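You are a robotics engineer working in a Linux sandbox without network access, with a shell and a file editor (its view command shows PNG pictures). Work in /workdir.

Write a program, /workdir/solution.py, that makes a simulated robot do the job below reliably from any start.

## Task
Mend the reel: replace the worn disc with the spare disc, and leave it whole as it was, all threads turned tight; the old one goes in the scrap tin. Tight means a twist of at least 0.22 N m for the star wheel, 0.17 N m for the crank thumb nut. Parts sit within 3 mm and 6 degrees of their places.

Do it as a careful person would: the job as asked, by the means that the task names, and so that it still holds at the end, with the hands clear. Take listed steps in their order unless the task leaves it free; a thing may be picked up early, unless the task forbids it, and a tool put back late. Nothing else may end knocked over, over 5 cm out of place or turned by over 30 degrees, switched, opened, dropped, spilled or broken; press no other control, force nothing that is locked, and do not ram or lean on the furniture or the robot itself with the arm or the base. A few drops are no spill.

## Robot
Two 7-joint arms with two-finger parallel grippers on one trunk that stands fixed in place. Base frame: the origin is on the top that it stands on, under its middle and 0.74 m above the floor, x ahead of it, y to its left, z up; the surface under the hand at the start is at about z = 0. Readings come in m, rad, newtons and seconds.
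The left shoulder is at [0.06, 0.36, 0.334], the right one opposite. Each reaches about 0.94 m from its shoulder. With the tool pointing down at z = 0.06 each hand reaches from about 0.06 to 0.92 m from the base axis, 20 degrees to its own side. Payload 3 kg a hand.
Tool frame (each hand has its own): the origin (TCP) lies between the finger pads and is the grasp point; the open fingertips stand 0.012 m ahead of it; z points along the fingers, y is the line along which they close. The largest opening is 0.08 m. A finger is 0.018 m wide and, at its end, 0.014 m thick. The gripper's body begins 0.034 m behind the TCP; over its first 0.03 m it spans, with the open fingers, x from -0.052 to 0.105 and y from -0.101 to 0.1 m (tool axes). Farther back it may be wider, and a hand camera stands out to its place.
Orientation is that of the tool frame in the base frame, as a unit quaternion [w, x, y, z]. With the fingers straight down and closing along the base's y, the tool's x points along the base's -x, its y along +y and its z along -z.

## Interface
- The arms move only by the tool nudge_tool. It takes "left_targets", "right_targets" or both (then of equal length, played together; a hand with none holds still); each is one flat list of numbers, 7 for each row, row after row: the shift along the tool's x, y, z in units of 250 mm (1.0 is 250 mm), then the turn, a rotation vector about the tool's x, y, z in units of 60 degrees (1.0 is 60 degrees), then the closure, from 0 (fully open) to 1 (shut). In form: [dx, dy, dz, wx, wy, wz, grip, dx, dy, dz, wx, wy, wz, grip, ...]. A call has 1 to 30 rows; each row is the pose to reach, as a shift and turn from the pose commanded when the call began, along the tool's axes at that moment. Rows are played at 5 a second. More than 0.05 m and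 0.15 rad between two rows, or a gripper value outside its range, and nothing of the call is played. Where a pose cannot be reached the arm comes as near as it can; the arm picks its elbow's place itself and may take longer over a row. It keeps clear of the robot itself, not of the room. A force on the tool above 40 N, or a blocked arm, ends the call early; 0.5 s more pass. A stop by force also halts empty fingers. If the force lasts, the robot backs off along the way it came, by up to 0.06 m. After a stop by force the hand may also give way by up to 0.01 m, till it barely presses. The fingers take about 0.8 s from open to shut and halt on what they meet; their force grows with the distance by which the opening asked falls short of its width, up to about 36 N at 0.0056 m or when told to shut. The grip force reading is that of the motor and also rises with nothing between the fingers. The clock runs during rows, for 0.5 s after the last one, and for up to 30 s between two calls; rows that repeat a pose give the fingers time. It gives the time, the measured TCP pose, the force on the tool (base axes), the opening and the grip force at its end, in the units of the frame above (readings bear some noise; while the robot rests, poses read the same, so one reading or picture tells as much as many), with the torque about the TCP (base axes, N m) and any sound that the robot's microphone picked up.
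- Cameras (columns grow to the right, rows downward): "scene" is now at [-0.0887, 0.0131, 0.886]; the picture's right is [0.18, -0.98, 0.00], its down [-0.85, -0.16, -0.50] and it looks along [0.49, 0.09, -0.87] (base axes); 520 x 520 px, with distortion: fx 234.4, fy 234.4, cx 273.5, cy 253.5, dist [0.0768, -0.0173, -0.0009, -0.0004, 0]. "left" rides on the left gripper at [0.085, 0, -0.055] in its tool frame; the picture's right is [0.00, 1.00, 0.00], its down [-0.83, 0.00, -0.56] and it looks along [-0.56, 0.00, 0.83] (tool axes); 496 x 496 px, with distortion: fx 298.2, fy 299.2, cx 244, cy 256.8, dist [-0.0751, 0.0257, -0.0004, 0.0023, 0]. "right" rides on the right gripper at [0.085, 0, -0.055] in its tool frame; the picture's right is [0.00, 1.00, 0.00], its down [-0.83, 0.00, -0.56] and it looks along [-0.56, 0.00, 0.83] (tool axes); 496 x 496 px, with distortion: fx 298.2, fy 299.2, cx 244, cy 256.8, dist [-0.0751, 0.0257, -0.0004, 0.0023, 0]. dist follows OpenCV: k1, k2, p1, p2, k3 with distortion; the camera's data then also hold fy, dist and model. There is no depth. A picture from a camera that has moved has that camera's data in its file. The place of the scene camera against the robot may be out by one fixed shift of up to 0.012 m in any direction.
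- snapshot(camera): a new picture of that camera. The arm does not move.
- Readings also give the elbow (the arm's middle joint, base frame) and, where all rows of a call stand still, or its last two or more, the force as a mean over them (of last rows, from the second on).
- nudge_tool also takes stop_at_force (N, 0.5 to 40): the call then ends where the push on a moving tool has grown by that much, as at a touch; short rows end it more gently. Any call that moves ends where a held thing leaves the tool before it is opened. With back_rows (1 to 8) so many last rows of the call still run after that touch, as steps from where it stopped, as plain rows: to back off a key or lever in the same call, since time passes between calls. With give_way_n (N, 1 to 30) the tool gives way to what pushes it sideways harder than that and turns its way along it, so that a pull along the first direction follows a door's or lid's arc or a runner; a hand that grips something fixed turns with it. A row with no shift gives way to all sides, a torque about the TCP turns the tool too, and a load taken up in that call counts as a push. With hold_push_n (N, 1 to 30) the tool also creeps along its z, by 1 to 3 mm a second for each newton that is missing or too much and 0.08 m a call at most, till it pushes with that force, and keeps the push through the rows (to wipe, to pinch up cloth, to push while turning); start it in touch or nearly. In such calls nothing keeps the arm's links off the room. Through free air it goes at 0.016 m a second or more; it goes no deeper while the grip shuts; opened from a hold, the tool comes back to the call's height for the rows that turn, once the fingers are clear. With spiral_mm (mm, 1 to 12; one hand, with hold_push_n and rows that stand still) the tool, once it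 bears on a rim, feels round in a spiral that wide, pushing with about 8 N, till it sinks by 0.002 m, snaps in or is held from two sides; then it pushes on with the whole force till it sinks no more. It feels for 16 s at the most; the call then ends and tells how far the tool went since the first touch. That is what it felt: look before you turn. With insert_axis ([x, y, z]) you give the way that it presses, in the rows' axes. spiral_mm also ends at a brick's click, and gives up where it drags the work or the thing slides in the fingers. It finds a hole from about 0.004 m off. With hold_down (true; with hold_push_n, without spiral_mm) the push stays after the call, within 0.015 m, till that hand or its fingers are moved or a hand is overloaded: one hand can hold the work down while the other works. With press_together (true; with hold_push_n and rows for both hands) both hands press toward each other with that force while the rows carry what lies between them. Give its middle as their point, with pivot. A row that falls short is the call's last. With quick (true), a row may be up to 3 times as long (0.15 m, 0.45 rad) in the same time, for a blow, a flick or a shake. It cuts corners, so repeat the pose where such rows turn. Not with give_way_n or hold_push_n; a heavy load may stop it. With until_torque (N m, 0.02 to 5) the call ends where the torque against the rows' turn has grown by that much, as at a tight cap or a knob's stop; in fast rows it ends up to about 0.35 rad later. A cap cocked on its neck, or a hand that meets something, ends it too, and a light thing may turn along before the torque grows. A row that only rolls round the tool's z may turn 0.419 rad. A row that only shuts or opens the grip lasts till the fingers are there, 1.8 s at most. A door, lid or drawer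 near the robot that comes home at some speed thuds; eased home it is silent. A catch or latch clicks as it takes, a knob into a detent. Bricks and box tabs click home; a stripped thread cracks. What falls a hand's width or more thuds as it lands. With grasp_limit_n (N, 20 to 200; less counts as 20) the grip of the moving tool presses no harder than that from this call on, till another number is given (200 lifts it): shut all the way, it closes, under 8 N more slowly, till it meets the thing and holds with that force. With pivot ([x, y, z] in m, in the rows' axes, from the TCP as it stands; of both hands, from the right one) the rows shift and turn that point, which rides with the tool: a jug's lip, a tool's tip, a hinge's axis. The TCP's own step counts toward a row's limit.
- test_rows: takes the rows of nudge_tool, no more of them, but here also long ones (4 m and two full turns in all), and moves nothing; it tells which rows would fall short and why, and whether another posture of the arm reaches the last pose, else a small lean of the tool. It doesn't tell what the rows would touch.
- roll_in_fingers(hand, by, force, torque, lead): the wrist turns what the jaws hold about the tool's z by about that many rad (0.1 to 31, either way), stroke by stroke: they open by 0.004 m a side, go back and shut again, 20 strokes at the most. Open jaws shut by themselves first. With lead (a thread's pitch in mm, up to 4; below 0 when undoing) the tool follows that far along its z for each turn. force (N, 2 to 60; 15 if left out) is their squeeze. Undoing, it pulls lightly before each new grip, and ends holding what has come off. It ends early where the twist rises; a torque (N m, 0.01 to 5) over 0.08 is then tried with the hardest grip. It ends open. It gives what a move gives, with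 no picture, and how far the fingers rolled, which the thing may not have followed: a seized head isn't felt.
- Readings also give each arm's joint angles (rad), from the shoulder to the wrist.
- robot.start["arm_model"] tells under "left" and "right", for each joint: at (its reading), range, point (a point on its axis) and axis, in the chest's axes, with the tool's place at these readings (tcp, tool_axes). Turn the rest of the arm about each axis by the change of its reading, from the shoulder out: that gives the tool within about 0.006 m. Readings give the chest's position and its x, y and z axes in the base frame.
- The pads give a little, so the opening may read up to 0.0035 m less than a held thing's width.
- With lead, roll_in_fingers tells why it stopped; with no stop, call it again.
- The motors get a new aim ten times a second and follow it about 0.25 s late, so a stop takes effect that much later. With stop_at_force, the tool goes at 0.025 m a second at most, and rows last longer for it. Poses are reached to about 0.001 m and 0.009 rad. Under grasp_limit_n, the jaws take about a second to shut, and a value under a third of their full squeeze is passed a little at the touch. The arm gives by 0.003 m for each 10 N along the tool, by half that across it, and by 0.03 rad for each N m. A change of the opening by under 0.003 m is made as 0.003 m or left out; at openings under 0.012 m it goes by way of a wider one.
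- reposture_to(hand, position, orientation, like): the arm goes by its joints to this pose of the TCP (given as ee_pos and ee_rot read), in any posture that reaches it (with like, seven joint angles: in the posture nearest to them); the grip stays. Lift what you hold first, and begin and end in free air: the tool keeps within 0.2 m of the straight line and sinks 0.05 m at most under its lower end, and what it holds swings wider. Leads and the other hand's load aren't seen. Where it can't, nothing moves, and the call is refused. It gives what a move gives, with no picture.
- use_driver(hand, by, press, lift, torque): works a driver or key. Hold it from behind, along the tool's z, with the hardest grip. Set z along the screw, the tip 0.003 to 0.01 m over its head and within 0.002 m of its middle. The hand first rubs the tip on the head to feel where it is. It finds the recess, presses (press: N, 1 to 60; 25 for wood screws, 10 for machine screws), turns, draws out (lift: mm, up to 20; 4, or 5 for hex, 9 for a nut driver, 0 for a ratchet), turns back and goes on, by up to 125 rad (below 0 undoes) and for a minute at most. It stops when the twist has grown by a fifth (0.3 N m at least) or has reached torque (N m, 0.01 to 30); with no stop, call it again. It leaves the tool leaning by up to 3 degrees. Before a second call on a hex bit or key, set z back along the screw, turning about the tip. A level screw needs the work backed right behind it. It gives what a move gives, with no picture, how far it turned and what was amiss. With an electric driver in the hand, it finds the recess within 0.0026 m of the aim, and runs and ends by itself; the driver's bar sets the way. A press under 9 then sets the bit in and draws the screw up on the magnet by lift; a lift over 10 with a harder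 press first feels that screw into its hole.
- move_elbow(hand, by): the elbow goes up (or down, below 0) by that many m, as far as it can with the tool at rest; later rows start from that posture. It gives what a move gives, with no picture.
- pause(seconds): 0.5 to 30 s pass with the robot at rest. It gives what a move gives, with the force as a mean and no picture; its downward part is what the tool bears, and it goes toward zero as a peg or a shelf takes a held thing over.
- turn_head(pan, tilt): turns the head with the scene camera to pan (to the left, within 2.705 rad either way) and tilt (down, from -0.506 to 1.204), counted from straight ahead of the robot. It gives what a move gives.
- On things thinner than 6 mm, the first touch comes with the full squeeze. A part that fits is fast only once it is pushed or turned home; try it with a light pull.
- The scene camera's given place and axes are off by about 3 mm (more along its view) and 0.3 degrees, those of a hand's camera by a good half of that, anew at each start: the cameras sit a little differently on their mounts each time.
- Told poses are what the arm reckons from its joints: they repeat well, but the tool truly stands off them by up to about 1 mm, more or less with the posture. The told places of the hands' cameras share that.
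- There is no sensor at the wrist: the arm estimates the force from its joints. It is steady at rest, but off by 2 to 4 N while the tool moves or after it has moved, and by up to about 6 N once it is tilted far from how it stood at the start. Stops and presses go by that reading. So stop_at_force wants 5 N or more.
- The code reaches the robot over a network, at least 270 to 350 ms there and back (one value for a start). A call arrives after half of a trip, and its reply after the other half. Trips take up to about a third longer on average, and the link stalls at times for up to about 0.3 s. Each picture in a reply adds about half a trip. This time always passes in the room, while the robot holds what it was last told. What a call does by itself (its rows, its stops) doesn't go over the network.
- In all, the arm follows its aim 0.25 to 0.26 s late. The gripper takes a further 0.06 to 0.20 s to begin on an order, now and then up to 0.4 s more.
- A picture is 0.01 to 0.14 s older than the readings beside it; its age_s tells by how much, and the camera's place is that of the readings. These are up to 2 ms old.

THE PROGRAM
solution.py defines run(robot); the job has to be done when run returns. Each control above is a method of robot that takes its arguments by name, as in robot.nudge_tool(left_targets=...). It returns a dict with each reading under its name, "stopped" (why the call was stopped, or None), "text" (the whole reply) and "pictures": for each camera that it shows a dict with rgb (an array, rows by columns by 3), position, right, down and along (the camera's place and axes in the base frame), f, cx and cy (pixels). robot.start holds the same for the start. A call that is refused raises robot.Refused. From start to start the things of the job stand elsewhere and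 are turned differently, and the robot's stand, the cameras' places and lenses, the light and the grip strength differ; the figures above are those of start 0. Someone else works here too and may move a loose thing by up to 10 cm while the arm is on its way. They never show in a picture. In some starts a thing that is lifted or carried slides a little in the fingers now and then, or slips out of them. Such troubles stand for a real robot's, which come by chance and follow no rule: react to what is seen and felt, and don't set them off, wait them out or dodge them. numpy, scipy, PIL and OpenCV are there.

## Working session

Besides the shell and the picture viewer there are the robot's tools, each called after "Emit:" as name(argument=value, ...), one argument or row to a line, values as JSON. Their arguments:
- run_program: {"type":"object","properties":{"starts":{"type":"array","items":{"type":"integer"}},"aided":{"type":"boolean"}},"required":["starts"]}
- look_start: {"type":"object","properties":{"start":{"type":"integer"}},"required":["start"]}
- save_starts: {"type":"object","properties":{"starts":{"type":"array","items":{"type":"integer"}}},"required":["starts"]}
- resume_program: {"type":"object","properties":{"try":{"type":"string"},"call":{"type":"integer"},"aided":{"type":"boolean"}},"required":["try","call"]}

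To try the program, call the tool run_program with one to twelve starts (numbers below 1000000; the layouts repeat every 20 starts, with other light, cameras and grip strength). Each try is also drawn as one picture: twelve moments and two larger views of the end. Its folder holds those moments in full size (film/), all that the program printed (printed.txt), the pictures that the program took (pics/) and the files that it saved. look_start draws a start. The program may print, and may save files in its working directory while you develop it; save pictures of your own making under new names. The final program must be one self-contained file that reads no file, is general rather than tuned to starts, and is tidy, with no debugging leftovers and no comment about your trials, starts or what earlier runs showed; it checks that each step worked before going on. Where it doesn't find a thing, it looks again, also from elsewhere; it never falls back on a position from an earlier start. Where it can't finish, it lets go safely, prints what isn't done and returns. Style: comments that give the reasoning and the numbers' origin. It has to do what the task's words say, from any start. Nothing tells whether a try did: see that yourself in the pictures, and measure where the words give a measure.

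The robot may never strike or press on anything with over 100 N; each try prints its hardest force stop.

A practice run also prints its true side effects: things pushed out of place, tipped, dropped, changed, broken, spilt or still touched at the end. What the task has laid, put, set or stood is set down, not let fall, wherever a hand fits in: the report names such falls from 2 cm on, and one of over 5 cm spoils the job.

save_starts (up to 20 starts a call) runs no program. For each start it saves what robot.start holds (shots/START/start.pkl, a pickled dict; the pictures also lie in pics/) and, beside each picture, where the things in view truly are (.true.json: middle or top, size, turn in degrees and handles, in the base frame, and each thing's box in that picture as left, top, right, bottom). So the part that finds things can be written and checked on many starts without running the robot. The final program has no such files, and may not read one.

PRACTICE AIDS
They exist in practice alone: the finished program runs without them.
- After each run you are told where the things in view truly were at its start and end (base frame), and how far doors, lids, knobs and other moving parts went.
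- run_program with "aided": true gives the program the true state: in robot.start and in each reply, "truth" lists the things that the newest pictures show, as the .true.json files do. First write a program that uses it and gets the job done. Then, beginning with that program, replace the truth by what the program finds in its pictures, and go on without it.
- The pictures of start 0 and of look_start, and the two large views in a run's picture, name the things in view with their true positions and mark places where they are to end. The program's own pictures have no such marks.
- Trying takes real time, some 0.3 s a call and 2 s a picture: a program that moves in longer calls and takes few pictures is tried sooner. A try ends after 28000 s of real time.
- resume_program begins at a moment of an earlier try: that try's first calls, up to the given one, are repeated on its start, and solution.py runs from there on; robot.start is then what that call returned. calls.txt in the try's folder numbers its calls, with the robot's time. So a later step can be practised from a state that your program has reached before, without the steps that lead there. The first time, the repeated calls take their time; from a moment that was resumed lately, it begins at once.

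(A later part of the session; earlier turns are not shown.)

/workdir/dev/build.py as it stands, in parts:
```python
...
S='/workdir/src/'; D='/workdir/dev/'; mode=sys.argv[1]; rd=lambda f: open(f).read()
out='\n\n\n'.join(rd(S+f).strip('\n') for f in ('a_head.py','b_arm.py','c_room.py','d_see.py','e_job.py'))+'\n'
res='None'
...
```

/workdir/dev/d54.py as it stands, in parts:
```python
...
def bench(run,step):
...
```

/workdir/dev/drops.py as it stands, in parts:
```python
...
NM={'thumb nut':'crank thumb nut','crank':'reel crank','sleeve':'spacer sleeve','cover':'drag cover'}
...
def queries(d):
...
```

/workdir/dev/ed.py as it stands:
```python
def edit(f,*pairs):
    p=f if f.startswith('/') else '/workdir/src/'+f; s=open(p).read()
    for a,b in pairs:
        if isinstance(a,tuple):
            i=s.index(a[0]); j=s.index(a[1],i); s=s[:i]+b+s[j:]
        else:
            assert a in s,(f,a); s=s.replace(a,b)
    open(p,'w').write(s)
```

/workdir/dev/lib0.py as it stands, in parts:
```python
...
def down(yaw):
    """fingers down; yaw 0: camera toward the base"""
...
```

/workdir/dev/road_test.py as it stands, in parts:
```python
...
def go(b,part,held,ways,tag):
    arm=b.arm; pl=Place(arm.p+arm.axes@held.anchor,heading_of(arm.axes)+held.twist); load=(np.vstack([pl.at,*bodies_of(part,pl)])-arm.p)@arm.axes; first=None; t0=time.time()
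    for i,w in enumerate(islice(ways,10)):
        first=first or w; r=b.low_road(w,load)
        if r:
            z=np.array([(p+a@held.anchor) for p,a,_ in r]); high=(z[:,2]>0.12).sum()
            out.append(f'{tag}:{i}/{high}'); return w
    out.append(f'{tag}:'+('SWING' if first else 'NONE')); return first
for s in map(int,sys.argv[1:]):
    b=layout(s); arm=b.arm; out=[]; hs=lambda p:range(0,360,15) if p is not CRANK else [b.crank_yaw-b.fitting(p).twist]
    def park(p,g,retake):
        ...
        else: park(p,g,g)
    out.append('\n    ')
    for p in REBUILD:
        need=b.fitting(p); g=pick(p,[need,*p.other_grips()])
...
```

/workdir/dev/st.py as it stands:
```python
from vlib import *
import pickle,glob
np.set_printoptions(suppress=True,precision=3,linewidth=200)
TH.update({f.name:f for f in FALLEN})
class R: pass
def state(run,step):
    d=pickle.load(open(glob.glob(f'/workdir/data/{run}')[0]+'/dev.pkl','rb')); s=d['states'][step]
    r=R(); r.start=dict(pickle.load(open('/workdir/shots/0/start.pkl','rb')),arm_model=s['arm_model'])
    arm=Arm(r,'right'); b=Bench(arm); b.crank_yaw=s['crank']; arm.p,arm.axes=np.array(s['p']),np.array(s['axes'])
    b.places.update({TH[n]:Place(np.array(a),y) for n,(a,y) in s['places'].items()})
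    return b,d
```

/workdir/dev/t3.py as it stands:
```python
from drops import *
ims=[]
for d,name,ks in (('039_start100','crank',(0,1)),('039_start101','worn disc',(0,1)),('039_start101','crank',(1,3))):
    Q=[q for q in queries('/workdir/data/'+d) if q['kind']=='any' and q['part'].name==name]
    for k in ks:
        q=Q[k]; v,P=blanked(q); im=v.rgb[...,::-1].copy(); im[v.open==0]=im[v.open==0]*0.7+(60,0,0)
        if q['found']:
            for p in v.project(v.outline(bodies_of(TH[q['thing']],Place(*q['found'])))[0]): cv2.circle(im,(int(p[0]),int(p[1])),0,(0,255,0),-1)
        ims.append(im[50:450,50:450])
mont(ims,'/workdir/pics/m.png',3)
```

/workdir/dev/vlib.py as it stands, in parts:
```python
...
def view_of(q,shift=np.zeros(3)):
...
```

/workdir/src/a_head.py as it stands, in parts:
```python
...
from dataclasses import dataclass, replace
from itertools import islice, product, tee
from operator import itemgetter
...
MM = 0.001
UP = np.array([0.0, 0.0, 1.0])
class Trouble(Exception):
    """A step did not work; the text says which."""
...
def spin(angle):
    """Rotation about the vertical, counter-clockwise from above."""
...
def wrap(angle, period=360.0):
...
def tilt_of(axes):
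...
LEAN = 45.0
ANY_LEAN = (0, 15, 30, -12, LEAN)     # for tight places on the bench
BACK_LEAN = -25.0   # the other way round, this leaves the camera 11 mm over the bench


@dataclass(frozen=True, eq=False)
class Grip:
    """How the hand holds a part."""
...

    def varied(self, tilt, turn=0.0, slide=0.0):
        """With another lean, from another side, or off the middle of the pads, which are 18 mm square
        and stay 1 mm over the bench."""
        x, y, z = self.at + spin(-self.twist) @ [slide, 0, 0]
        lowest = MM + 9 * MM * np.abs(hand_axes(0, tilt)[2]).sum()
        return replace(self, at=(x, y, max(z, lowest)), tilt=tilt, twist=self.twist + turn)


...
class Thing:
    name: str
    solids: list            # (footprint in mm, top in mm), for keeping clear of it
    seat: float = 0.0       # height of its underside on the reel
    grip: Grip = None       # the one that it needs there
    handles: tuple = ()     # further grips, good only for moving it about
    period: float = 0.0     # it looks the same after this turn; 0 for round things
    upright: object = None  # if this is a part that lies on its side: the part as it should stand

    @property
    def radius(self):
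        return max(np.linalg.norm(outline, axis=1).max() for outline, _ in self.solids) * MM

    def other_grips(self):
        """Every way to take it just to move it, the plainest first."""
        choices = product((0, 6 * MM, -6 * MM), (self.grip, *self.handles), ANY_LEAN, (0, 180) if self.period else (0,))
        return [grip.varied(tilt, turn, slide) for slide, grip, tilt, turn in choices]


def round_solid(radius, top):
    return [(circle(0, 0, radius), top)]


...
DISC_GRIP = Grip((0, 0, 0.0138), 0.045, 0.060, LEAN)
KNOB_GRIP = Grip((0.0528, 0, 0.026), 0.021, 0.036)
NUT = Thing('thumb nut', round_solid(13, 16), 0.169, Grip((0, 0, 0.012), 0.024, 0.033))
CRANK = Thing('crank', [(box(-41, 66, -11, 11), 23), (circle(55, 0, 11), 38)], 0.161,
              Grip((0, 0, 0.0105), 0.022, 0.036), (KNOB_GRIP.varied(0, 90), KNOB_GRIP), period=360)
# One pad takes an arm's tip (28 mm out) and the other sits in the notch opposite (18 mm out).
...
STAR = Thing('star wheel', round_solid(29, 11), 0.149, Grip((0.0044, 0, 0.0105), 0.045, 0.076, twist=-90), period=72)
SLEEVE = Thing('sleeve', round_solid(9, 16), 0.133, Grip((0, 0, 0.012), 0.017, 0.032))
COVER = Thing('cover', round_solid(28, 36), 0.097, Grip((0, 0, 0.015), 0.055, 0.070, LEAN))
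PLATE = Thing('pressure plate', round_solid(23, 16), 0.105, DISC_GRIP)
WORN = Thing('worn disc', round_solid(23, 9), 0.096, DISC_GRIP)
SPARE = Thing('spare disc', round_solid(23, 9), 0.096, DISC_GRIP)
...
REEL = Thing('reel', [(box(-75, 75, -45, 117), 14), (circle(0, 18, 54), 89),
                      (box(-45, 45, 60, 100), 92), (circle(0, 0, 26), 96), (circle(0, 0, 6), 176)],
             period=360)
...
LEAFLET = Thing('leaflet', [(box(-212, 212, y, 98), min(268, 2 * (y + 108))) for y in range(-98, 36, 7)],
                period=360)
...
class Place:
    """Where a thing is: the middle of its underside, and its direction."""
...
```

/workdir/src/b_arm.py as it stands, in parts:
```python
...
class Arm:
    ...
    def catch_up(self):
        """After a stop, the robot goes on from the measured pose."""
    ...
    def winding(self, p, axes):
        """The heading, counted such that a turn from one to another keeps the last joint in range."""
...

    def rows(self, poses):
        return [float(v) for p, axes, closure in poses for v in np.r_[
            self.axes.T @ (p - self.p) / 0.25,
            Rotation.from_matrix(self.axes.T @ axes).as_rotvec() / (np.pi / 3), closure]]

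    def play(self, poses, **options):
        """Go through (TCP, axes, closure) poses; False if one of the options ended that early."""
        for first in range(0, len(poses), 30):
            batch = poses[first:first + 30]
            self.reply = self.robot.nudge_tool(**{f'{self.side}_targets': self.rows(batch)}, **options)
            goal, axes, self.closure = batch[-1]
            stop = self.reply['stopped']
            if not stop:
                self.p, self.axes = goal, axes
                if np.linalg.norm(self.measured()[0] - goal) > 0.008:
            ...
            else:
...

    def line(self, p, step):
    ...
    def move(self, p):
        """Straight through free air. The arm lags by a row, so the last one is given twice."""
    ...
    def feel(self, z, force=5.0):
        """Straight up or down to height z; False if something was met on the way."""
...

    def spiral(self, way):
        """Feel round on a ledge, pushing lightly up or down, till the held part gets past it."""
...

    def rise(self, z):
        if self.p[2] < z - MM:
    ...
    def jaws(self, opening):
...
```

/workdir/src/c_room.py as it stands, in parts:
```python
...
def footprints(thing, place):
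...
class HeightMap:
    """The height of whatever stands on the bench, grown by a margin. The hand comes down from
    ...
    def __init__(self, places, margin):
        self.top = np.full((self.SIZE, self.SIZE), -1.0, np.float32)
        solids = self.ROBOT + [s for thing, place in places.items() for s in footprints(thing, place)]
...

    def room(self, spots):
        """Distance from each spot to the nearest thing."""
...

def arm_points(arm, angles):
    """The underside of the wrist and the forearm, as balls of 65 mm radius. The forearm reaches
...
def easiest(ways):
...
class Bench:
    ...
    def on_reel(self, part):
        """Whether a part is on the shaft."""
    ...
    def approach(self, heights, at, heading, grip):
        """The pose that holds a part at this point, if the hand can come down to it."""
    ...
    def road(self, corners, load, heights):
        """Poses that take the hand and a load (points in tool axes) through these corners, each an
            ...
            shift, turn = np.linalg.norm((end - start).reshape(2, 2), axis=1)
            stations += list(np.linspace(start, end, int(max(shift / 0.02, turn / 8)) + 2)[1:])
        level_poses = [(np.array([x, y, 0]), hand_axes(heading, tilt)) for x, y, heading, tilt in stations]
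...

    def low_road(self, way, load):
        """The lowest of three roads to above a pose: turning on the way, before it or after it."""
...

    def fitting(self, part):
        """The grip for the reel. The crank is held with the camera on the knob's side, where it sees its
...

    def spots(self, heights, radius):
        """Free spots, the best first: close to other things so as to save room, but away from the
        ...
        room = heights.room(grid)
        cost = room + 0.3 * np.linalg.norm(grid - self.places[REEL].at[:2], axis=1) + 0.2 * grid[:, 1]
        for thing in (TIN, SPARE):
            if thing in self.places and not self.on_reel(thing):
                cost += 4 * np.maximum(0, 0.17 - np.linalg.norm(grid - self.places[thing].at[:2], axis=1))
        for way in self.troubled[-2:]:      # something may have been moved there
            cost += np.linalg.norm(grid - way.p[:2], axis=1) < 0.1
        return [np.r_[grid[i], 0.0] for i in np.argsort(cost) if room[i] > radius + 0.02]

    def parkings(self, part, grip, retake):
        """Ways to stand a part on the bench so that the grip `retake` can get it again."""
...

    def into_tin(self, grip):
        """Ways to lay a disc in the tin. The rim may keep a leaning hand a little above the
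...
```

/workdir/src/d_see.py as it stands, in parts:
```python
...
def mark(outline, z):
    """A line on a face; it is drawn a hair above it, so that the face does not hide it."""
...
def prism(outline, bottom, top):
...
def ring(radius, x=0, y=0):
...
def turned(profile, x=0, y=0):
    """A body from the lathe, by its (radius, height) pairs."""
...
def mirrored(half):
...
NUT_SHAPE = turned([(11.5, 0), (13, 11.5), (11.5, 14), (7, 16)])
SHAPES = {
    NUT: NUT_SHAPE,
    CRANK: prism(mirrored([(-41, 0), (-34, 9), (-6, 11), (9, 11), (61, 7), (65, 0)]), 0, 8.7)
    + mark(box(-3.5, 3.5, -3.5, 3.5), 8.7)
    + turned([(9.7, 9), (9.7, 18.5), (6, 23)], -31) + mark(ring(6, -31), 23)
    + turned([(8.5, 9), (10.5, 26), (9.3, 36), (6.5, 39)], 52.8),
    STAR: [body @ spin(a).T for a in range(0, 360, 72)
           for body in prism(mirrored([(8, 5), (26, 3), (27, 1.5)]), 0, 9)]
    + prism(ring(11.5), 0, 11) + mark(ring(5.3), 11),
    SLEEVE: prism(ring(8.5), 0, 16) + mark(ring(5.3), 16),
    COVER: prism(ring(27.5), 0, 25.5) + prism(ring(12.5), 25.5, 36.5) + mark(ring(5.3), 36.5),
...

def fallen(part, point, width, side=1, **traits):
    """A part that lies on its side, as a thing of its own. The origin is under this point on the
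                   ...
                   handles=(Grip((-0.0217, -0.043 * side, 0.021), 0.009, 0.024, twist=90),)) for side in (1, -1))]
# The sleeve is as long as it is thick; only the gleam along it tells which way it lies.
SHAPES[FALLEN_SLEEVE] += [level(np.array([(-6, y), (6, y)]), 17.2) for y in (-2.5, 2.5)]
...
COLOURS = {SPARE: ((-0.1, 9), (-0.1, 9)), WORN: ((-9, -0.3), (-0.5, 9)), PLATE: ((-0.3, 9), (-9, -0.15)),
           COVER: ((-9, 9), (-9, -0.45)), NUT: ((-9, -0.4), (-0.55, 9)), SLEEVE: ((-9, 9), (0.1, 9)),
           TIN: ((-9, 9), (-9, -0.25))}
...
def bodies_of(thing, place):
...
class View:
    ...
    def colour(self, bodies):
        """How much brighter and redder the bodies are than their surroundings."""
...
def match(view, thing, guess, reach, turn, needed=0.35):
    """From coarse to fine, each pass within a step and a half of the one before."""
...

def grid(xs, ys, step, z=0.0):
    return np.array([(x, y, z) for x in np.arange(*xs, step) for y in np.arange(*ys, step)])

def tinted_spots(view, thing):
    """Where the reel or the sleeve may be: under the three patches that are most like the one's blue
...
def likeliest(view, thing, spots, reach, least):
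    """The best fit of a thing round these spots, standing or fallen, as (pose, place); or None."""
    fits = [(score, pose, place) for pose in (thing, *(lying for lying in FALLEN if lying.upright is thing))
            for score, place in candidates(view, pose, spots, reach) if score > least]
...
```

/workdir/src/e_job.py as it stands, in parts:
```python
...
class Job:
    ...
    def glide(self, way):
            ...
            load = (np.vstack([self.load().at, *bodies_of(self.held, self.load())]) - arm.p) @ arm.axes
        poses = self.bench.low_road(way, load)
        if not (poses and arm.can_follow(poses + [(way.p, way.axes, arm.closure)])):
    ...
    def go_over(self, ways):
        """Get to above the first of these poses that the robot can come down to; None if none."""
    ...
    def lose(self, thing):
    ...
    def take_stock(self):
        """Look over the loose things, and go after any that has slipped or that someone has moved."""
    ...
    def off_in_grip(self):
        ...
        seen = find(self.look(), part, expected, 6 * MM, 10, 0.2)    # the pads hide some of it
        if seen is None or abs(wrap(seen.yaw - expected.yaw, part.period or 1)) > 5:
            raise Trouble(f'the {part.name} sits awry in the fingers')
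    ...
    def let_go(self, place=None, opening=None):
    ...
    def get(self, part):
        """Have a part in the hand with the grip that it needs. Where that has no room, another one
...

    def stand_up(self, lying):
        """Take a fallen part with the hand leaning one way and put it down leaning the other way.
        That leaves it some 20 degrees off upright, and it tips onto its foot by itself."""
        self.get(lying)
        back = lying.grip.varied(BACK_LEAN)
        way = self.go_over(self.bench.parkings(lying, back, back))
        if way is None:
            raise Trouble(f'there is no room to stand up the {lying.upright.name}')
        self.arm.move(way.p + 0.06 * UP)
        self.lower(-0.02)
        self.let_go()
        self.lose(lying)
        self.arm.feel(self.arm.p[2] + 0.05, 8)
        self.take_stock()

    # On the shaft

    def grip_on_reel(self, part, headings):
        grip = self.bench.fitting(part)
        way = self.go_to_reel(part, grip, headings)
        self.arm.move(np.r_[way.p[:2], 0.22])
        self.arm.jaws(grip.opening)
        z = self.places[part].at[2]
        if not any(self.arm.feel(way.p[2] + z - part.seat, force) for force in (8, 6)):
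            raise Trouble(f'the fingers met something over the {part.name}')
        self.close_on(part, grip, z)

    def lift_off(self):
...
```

View /workdir/pics/m.png

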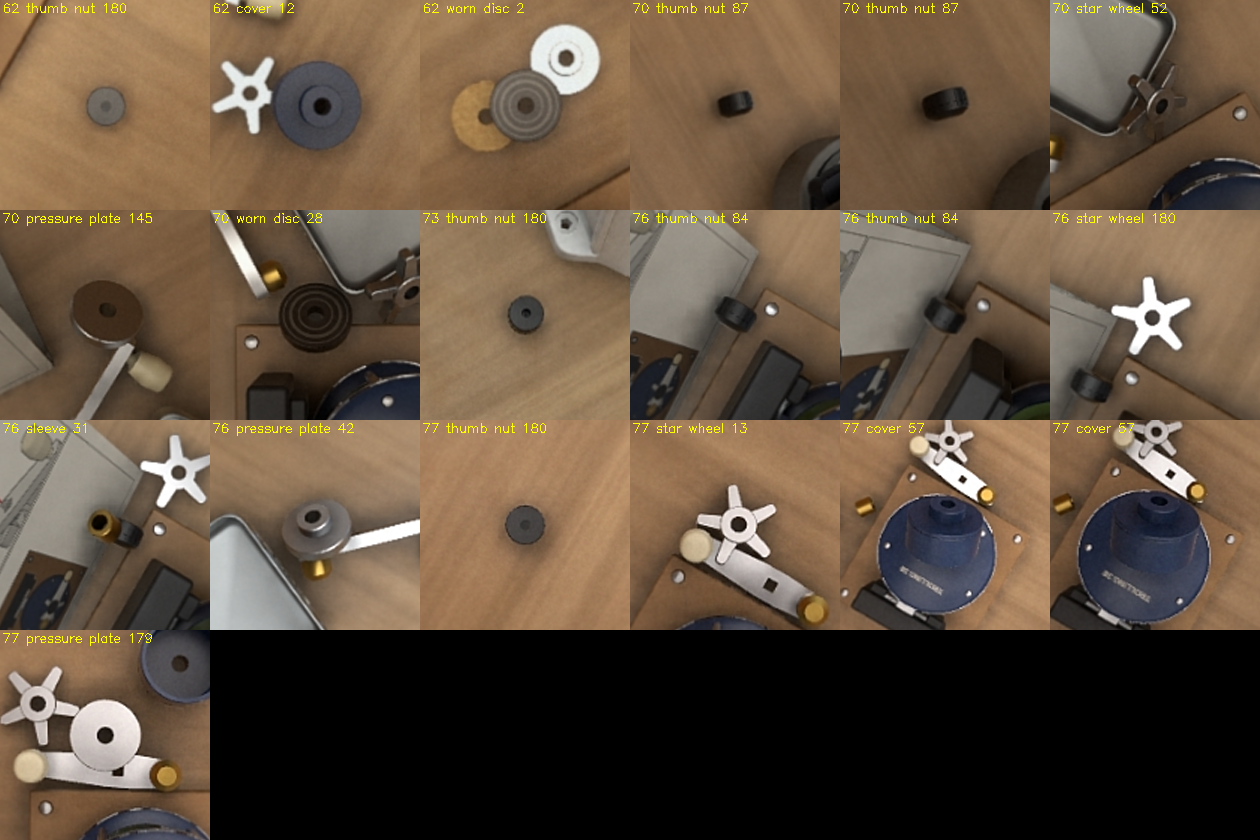

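```bash
cd /workdir/dev && sed -i 's/(1,3)))/(0,1)))/' t3.py && python t3.py; cat > t4.py <<'EOF'
from drops import *
from collections import defaultdict
C=defaultdict(list)
for d in sorted(glob.glob('/workdir/data/03[3679]_*')):
    seen=set()
    for q in queries(d):
        if q['file'] in seen or abs(tilt_of(q['hand'][1])-34)>2: continue
        seen.add(q['file']); v=view_of(q,q['shift'])
        for part in (SPARE,WORN,PLATE,COVER,NUT,SLEEVE):
            t=q['truth'].get(NM.get(part.name,part.name))
            if not t or t['centre'][2]>0.02 or t.get('tilt',0)%180>2: continue
            at=np.r_[t['centre'][:2],0]
            if np.linalg.norm((at-v.eye)[:2])>0.6*v.eye[2]: continue
            s,p=match(v,part,Place(at),0.003,0,0.9)
            if s>0.3: C[part.name].append((*v.colour(bodies_of(part,p)),s))
for n,c in C.items(): print(n,len(c),*[np.percentile(np.array(c)[:,i],[0,5,50,95,100]).round(2) for i in range(3)],COLOURS[TH[n]])
EOF
python t4.py
```

```text
spare disc 357 [0.01 0.08 0.12 0.18 0.25] [0.01 0.03 0.09 0.14 0.2 ] [0.33 0.42 0.58 0.71 0.74] ((-0.1, 9), (-0.1, 9))
thumb nut 203 [-0.92 -0.75 -0.63 -0.47  0.26] [-0.44 -0.38 -0.3  -0.21 -0.15] [0.34 0.39 0.69 0.79 0.81] ((-9, -0.4), (-0.55, 9))
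worn disc 89 [-0.83 -0.69 -0.49 -0.27 -0.06] [-0.35 -0.34  0.09  0.19  0.2 ] [0.36 0.48 0.63 0.85 0.86] ((-9, -0.3), (-0.5, 9))
pressure plate 47 [-0.21  0.01  0.52  0.68  0.69] [-0.52 -0.51 -0.46 -0.43 -0.33] [0.4  0.49 0.58 0.65 0.72] ((-0.3, 9), (-9, -0.15))
cover 31 [-0.6  -0.53 -0.36 -0.07 -0.06] [-0.87 -0.81 -0.67 -0.54 -0.52] [0.3  0.35 0.61 0.66 0.68] ((-9, 9), (-9, -0.45))
sleeve 62 [-0.45 -0.34 -0.15  0.1   0.21] [0.08 0.14 0.24 0.33 0.37] [0.3  0.31 0.38 0.68 0.8 ] ((-9, 9), (0.1, 9))
```

View /workdir/pics/m.png

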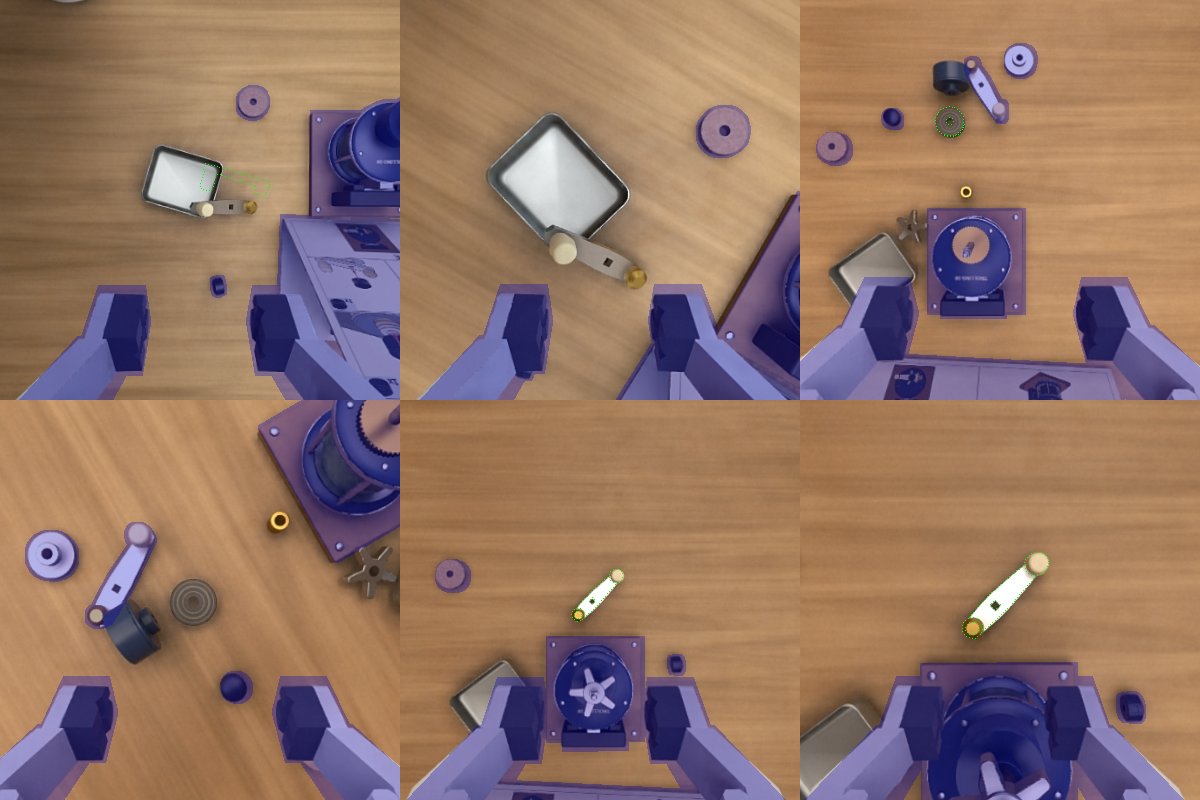

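```bash
cd /workdir && cp -r src src_039 && cd dev && python - <<'EOF'
from ed import edit
edit('a_head.py',
("ANY_LEAN = (0, 15, 30, -12, LEAN)     # for tight places on the bench\n",""),
("BACK_LEAN = -25.0   # the other way round, this leaves the camera 11 mm over the bench\n","BACK_LEAN = -25.0   # the other way round, this leaves the camera 11 mm over the bench\nANY_LEAN = (0, 15, 30, -12, BACK_LEAN, LEAN)\n"),
("from itertools import islice, product, tee","from functools import cached_property\nfrom itertools import islice, tee"),
(("    def varied(self","@dataclass(frozen=True, eq=False)\nclass Thing"),'''    def varied(self, tilt, turn=0.0):
        """The same with another lean, or from another side."""
        return replace(self, tilt=tilt, twist=self.twist + turn)


'''),
("    handles: tuple = ()     # further grips, good only for moving it about\n",""),
("    upright: object = None  # if this is a part that lies on its side: the part as it should stand\n","""    upright: object = None  # if this is a part that has fallen over: the part as it should stand,
    release: Grip = None    # and how to let go of it so that it does
"""),
(('        """Every way to take it',"def round_solid"),'''        """Grips that will do just to move it. One laid out for upright fingers is too low to lean."""
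        return [self.grip.varied(tilt, turn) for tilt in (ANY_LEAN if self.grip.tilt else [0])
                for turn in ((0, 180) if self.period else [0])]


'''),
("KNOB_GRIP = Grip((0.0528, 0, 0.026), 0.021, 0.036)\n",""),
(" (KNOB_GRIP.varied(0, 90), KNOB_GRIP), period=360)"," period=360)"),
)
edit('b_arm.py',
(("    def rows(self","    def play(self"),'''    def rows(self, poses):
        rows, last = [], np.zeros(3)
        for p, axes, closure in poses:
            turn = Rotation.from_matrix(self.axes.T @ axes).as_rotvec()
            if np.linalg.norm(turn - last) > np.pi:     # past half a turn, go on the same way round
                turn *= 1 - 2 * np.pi / np.linalg.norm(turn)
            rows += np.r_[self.axes.T @ (p - self.p) / 0.25, turn / (np.pi / 3), closure].tolist()
            last = turn
        return rows

'''),
(("    def spiral(self","    def rise(self"),'''    def push(self, way, poses, **options):
        """Go through these poses while pushing lightly up or down."""
        self.reply = self.robot.nudge_tool(**{f'{self.side}_targets': self.rows(poses[:30])}, **options,
                                           hold_push_n=6, insert_axis=(self.axes.T @ way).tolist())
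        self.catch_up()

    def spiral(self, way):
        """Feel round on a ledge till the held part gets past it."""
        self.push(way, [(self.p, self.axes, self.closure)] * 2, spiral_mm=3)

'''))
edit('c_room.py',
(("    def room(self, spots):","def arm_points"),'''    @cached_property
    def distances(self):
        return cv2.distanceTransform((self.top < 0).astype(np.uint8), cv2.DIST_L2, 5) * self.CELL

    def room(self, spots):
        """Distance from each spot to the nearest thing."""
        cells = self.cells(spots)
        return self.distances[cells[..., 1], cells[..., 0]]

    def crowding(self, starts, ends, radius):
        """The lengths of straight ways for a part, counted up to sevenfold where it passes near things."""
        near = np.maximum(0, 1 - self.room(np.linspace(starts, ends, 40)) / (radius + 0.04))
        return np.linalg.norm((ends - starts)[:, :2], axis=1) * (1 + 6 * near.mean(0))


def grid(xs, ys, step, z=0.0):
    return np.array([(x, y, z) for x in np.arange(*xs, step) for y in np.arange(*ys, step)])


'''),
("np.full((self.SIZE, self.SIZE), -1.0, np.float32)","np.full((self.SIZE, self.SIZE), -4 * MM, np.float32)   # fingers may touch the bench"),
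(("    def low_road(self","    def fitting(self"),'''    def low_road(self, way, load, radius):
        """A road to above a pose, with one bend to keep the load over open bench. The hand turns
        before, along or after it, wherever it can do that lowest."""
        arm, bare, heights = self.arm, self.heights(0), self.heights(0.016)
        bends = self.top(radius)
        bend = bends[np.argmin(bare.crowding(arm.p, bends, radius) + bare.crowding(bends, way.p, radius))]
        first, last = ([arm.winding(p, axes), tilt_of(axes)] for p, axes in ((arm.p, arm.axes), (way.p, way.axes)))
        for points in ([arm.p, arm.p, bend, way.p, way.p], [arm.p, arm.p, way.p, way.p]):
            roads = [self.road([np.r_[p[:2], first if i < turned else last] for i, p in enumerate(points)],
                               load, heights) for turned in range(1, len(points))]
            if any(roads):
                return min(filter(None, roads), key=lambda poses: sum(p[2] ** 2 for p, _, _ in poses))
        return None

'''),
("int(max(shift / 0.02, turn / 8)) + 2)[1:])","int(np.ceil(max(shift / 0.02, turn / 8))) + 1)[1:])"),
(("    def spots(self","        cost = room"),'''    def top(self, radius):
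        """Spots where a part is surely on the bench. The robot stands square on it, so it reaches as
        far to the sides as the robot's two feet, and as far ahead as anything stands on it."""
        ahead = max(outline[:, 0].max() for thing, place in self.places.items()
                    for outline, _ in footprints(thing, place))
        return grid((0.18, min(ahead, 0.8) - radius), (-0.36, 0.29), 0.02)

    def spots(self, heights, radius):
        """Free spots, the best first: close to other things so as to save room, but away from the
        tin and the spare disc, round which the leaning hand needs some 0.17 m."""
        spots = self.top(radius)
        room = heights.room(spots)
'''),
("np.linalg.norm(grid - self.places[REEL].at[:2], axis=1) + 0.2 * grid[:, 1]","np.linalg.norm(spots - self.places[REEL].at, axis=1) + 0.2 * spots[:, 1]"),
("np.linalg.norm(grid - self.places[thing].at[:2], axis=1)","np.linalg.norm(spots - self.places[thing].at, axis=1)"),
("np.linalg.norm(grid - way.p[:2], axis=1)","np.linalg.norm((spots - way.p)[:, :2], axis=1)"),
("[np.r_[grid[i], 0.0] for i in np.argsort(cost)","[spots[i] for i in np.argsort(cost)"),
("    def into_tin(self",'''    def touches(self, at):
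        """Ways to put the shut fingertips on whatever lies at a point, 16 mm high or so."""
        heights = HeightMap({t: place for t, place in self.places.items() if t in (REEL, LEAFLET) or self.on_reel(t)},
                            3 * MM)
        for tilt in ANY_LEAN:
            yield from easiest(self.approach(heights, at, heading, Grip((0, 0, 0.028), 0, 0, tilt))
                               for heading in range(0, 360, 10))

    def opening_near(self, at, radius):
        """The spot with 40 mm of room round a part to which it has the shortest free way."""
        bare = self.heights(0)
        spots = np.array(self.spots(bare, radius + 0.02))
        return spots[bare.crowding(at, spots, 0).argmin()]

    def into_tin(self'''))
edit('d_see.py',
(("def grid(xs","def tinted_spots"),""),
(("def fallen(part, point","# The sleeve is as long"),'''def fallen(part, shape, grip, release, period):
    """A part that has fallen over, as a thing of its own."""
    corners = np.vstack(shape) / MM
    solid = cv2.convexHull(corners[:, :2].astype(np.float32))[:, 0], corners[:, 2].max()
    thing = Thing(f'fallen {part.name}', [solid], grip=grip, period=period, upright=part, release=release)
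    SHAPES[thing] = shape
    return thing


def on_side(part, point, width, side=1, period=360):
    """The origin is under this point on the axis of a round stretch, `width` across, and x points to
    the part's top. From one lean to the other the hand brings it to 20 degrees off upright."""
    axes = np.array([[0, side, 0], [0, 0, side], [1, 0, 0]])
    shape = [(body - point) @ axes + width / 2 * UP for body in SHAPES[part] if np.ptp(body[:, 2])]
    grip = Grip((0, 0, max(width / 2, 0.0138)), width, width + 0.015, LEAN, 180)
    return fallen(part, shape, grip, grip.varied(BACK_LEAN), period)


def upturned(part, shape, at, width):
    """This needs 110 degrees for the same, which brings the hand nearly level, 55 mm up."""
    grip = Grip(at, width, width + 0.015, BACK_LEAN)
    return fallen(part, shape, grip, Grip((0, 0, 0.055), width, grip.opening, 85), part.period)


# The poses other than upright in which parts come to rest. The crank has two sides and is taken by
# its knob, the star by two of its tips.
FALLEN_SLEEVE = on_side(SLEEVE, 0.008 * UP, 0.017, period=180)
ON_SIDE = [FALLEN_SLEEVE, on_side(NUT, 0.008 * UP, 0.025), on_side(COVER, 0.013 * UP, 0.055),
           *(on_side(CRANK, np.array([0.0528, 0, 0.026]), 0.021, side) for side in (1, -1))]
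UPTURNED = {thing.upright: thing for thing in (
    upturned(NUT, turned([(7, 0), (11.5, 2), (13, 4.5), (11.5, 16)]), (0, 0, 0.013), 0.024),
    upturned(STAR, [arm + 2 * MM * UP for arm in STAR_ARMS] + mark(ring(5.3), 11), (0.008, 0, 0.013), 0.052),
    upturned(PLATE, prism(ring(22.8), 8.7, 16) + mark(ring(5.3), 16), (0, 0, 0.013), 0.045),
    upturned(COVER, prism(ring(27.5), 11, 36.5), (0, 0, 0.024), 0.055))}
FALLEN = [*ON_SIDE, *UPTURNED.values()]
'''),
("for lying in FALLEN if lying.upright is thing","for lying in ON_SIDE if lying.upright is thing"),
("SHAPES = {\n","STAR_ARMS = [body @ spin(a).T for a in range(0, 360, 72) for body in prism(mirrored([(8, 5), (26, 3), (27, 1.5)]), 0, 9)]\nSHAPES = {\n"),
(("    STAR: [body @ spin(a)","    SLEEVE: prism"),"    STAR: STAR_ARMS + prism(ring(11.5), 0, 11) + mark(ring(5.3), 11),\n"),
)
edit('e_job.py',
("self.bench.low_road(way, load)","self.bench.low_road(way, load, self.held.radius if self.held else 0)"),
("if seen is None or abs(wrap(seen.yaw - expected.yaw, part.period or 1)) > 5:","if seen is None or part in (CRANK, STAR) and abs(seen.yaw - expected.yaw) > 5:"),
(("    def stand_up(self","    # On the shaft"),'''    def stand_up(self, lying):
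        """Put a fallen part down nearly upright; it tips onto its foot by itself."""
        self.get(lying)
        way = self.go_over(self.bench.parkings(lying, lying.release, lying.release))
        if way is None:
            raise Trouble(f'there is no room to stand up the {lying.upright.name}')
        self.arm.move(way.p + 0.05 * UP)
        self.arm.feel(way.p[2] - 2 * MM)
        self.let_go()
        self.lose(lying)
        self.arm.feel(self.arm.p[2] + 0.05, 8)
        self.take_stock()

    def draw_out(self, part, at):
        """Put the shut fingers on a part that they cannot get round, and draw it into the open."""
        arm, way = self.arm, self.go_over(self.bench.touches(at))
        if way is None:
            raise Trouble(f'the hand cannot get at the {part.name}')
        arm.jaws(0)
        arm.move(way.p + 0.05 * UP)
        if not arm.feel(way.p[2] - 0.014):
            goal = arm.p + self.bench.opening_near(at, part.radius) - at
            arm.push(-UP, arm.line(goal, 5 * MM), stop_at_force=15)
        arm.feel(arm.p[2] + 0.05, 15)
        arm.jaws(part.grip.opening)

'''))
edit('/workdir/dev/road_test.py',("b.low_road(w,load)","b.low_road(w,load,part.radius)"),("high=(z[:,2]>0.12).sum()","high=(z[:,2]>0.12).sum(); roads.append(z)"),
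("out=[]; hs","out=[]; roads=[]; hs"),
("    out.append('\\n    ')","""    top=b.heights(0).top; im=cv2.cvtColor((np.clip(top*3+0.3*(top>0),0,1)*255).astype(np.uint8),cv2.COLOR_GRAY2BGR)
    for z in roads:
        c=b.heights(0).cells(z)
        for i in range(len(c)-1): cv2.line(im,tuple(map(int,c[i])),tuple(map(int,c[i+1])),(0,0,255) if z[i,2]>0.1 else (0,255,0))
    im=im[200:600,200:600].copy(); cv2.putText(im,str(s),(5,20),0,0.7,(0,255,255)); cv2.imwrite(f'/tmp/road_{s:02d}.png',im)
    out.append('flip '+str([bool(next(b.parkings(f,f.release,f.release),None)) for f in list(UPTURNED.values())[1:2]]))
    out.append('\\n    ')"""))
EOF
python build.py final && python lint.py; time (python road_test.py 0 1 2 3 5 7 > /tmp/r1.txt 2>&1 &  python road_test.py 8 9 11 14 15 18 > /tmp/r2.txt 2>&1; wait); cat /tmp/r1.txt /tmp/r2.txt | sed 's/\[0[^]]*\]//g'; python mont.py /tmp/road_*.png -c 4 -s 0.8
```

```text
undefined self in top
undefined radius in top
undefined ahead in top
unused draw_out
long 686
0 thum:0/7 cran:0/15 star:0/15 slee:0/16 cove:0/19 pres:0/22 tin:0/9 flip [True] 
     spar:0/20 pres:0/9 cove:0/19 slee:0/15 star:0/15 cran:0/15 thum:0/7
1 thum:0/7 cran:0/9 star:0/8 slee:0/6 cove:0/10 pres:0/9 tin:0/33 flip [True] 
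     spar:0/9 pres:0/9 cove:0/10 slee:0/6 star:0/8 cran:0/9 thum:0/7
2 thum:0/23 cran:0/8 star:0/8 slee:0/7 cove:0/8 pres:0/9 tin:0/38 flip [True] 
     spar:0/19 pres:0/10 cove:0/10 slee:0/9 star:0/6 cran:0/10 thum:0/23
3 thum:0/16 cran:0/17 star:0/20 slee:0/6 cove:0/19 pres:0/10 tin:0/10 flip [True] 
     spar:0/9 pres:0/9 cove:0/19 slee:0/6 star:0/20 cran:0/17 thum:0/16
5 thum:0/9 cran:0/7 star:0/6 slee:0/15 cove:0/10 pres:0/14 tin:0/14 flip [True] 
     spar:0/9 pres:0/16 cove:0/8 slee:0/15 star:0/6 cran:0/7 thum:0/9
7 thum:0/15 cran:0/7 star:0/8 slee:0/7 cove:0/10 pres:0/9 tin:0/31 flip [True] 
     spar:0/13 pres:0/9 cove:0/10 slee:0/7 star:0/8 cran:0/7 thum:0/16
8 thum:0/8 cran:0/23 star:0/8 slee:0/20 cove:0/20 pres:0/16 tin:0/6 flip [True] 
     spar:0/9 pres:0/9 cove:0/9 slee:0/20 star:0/8 cran:0/22 thum:0/9
9 thum:0/11 cran:0/9 star:0/6 slee:0/8 cove:0/7 pres:0/20 tin:0/8 flip [True] 
     spar:0/0 spar:0/14 pres:0/17 cove:0/6 slee:0/8 star:0/6 cran:0/9 thum:0/11
11 thum:0/22 cran:0/7 star:0/15 slee:0/17 cove:0/15 pres:0/26 tin:0/10 flip [True] 
     spar:0/14 pres:0/26 cove:0/15 slee:0/18 star:0/15 cran:0/7 thum:0/19
14 thum:0/11 cran:0/9 star:0/6 slee:0/6 cove:0/10 pres:0/9 tin:0/40 flip [True] 
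     spar:0/36 pres:0/9 cove:0/10 slee:0/7 star:0/6 cran:0/9 thum:0/11
15 thum:0/8 cran:0/8 star:0/8 slee:0/5 cove:0/9 pres:0/33 tin:0/17 flip [True] 
     spar:0/0 spar:0/9 pres:0/35 cove:0/9 slee:0/5 star:0/8 cran:0/8 thum:0/8
18 thum:0/28 cran:0/7 star:0/5 slee:0/13 cove:0/14 pres:0/9 tin:NONE [15, 30] flip [True] 
     spar:0/14 pres:0/9 cove:0/9 slee:0/5 star:0/5 cran:0/7 thum:0/20
real	3m27.954s
user	6m27.839s
sys	0m0.733s
```

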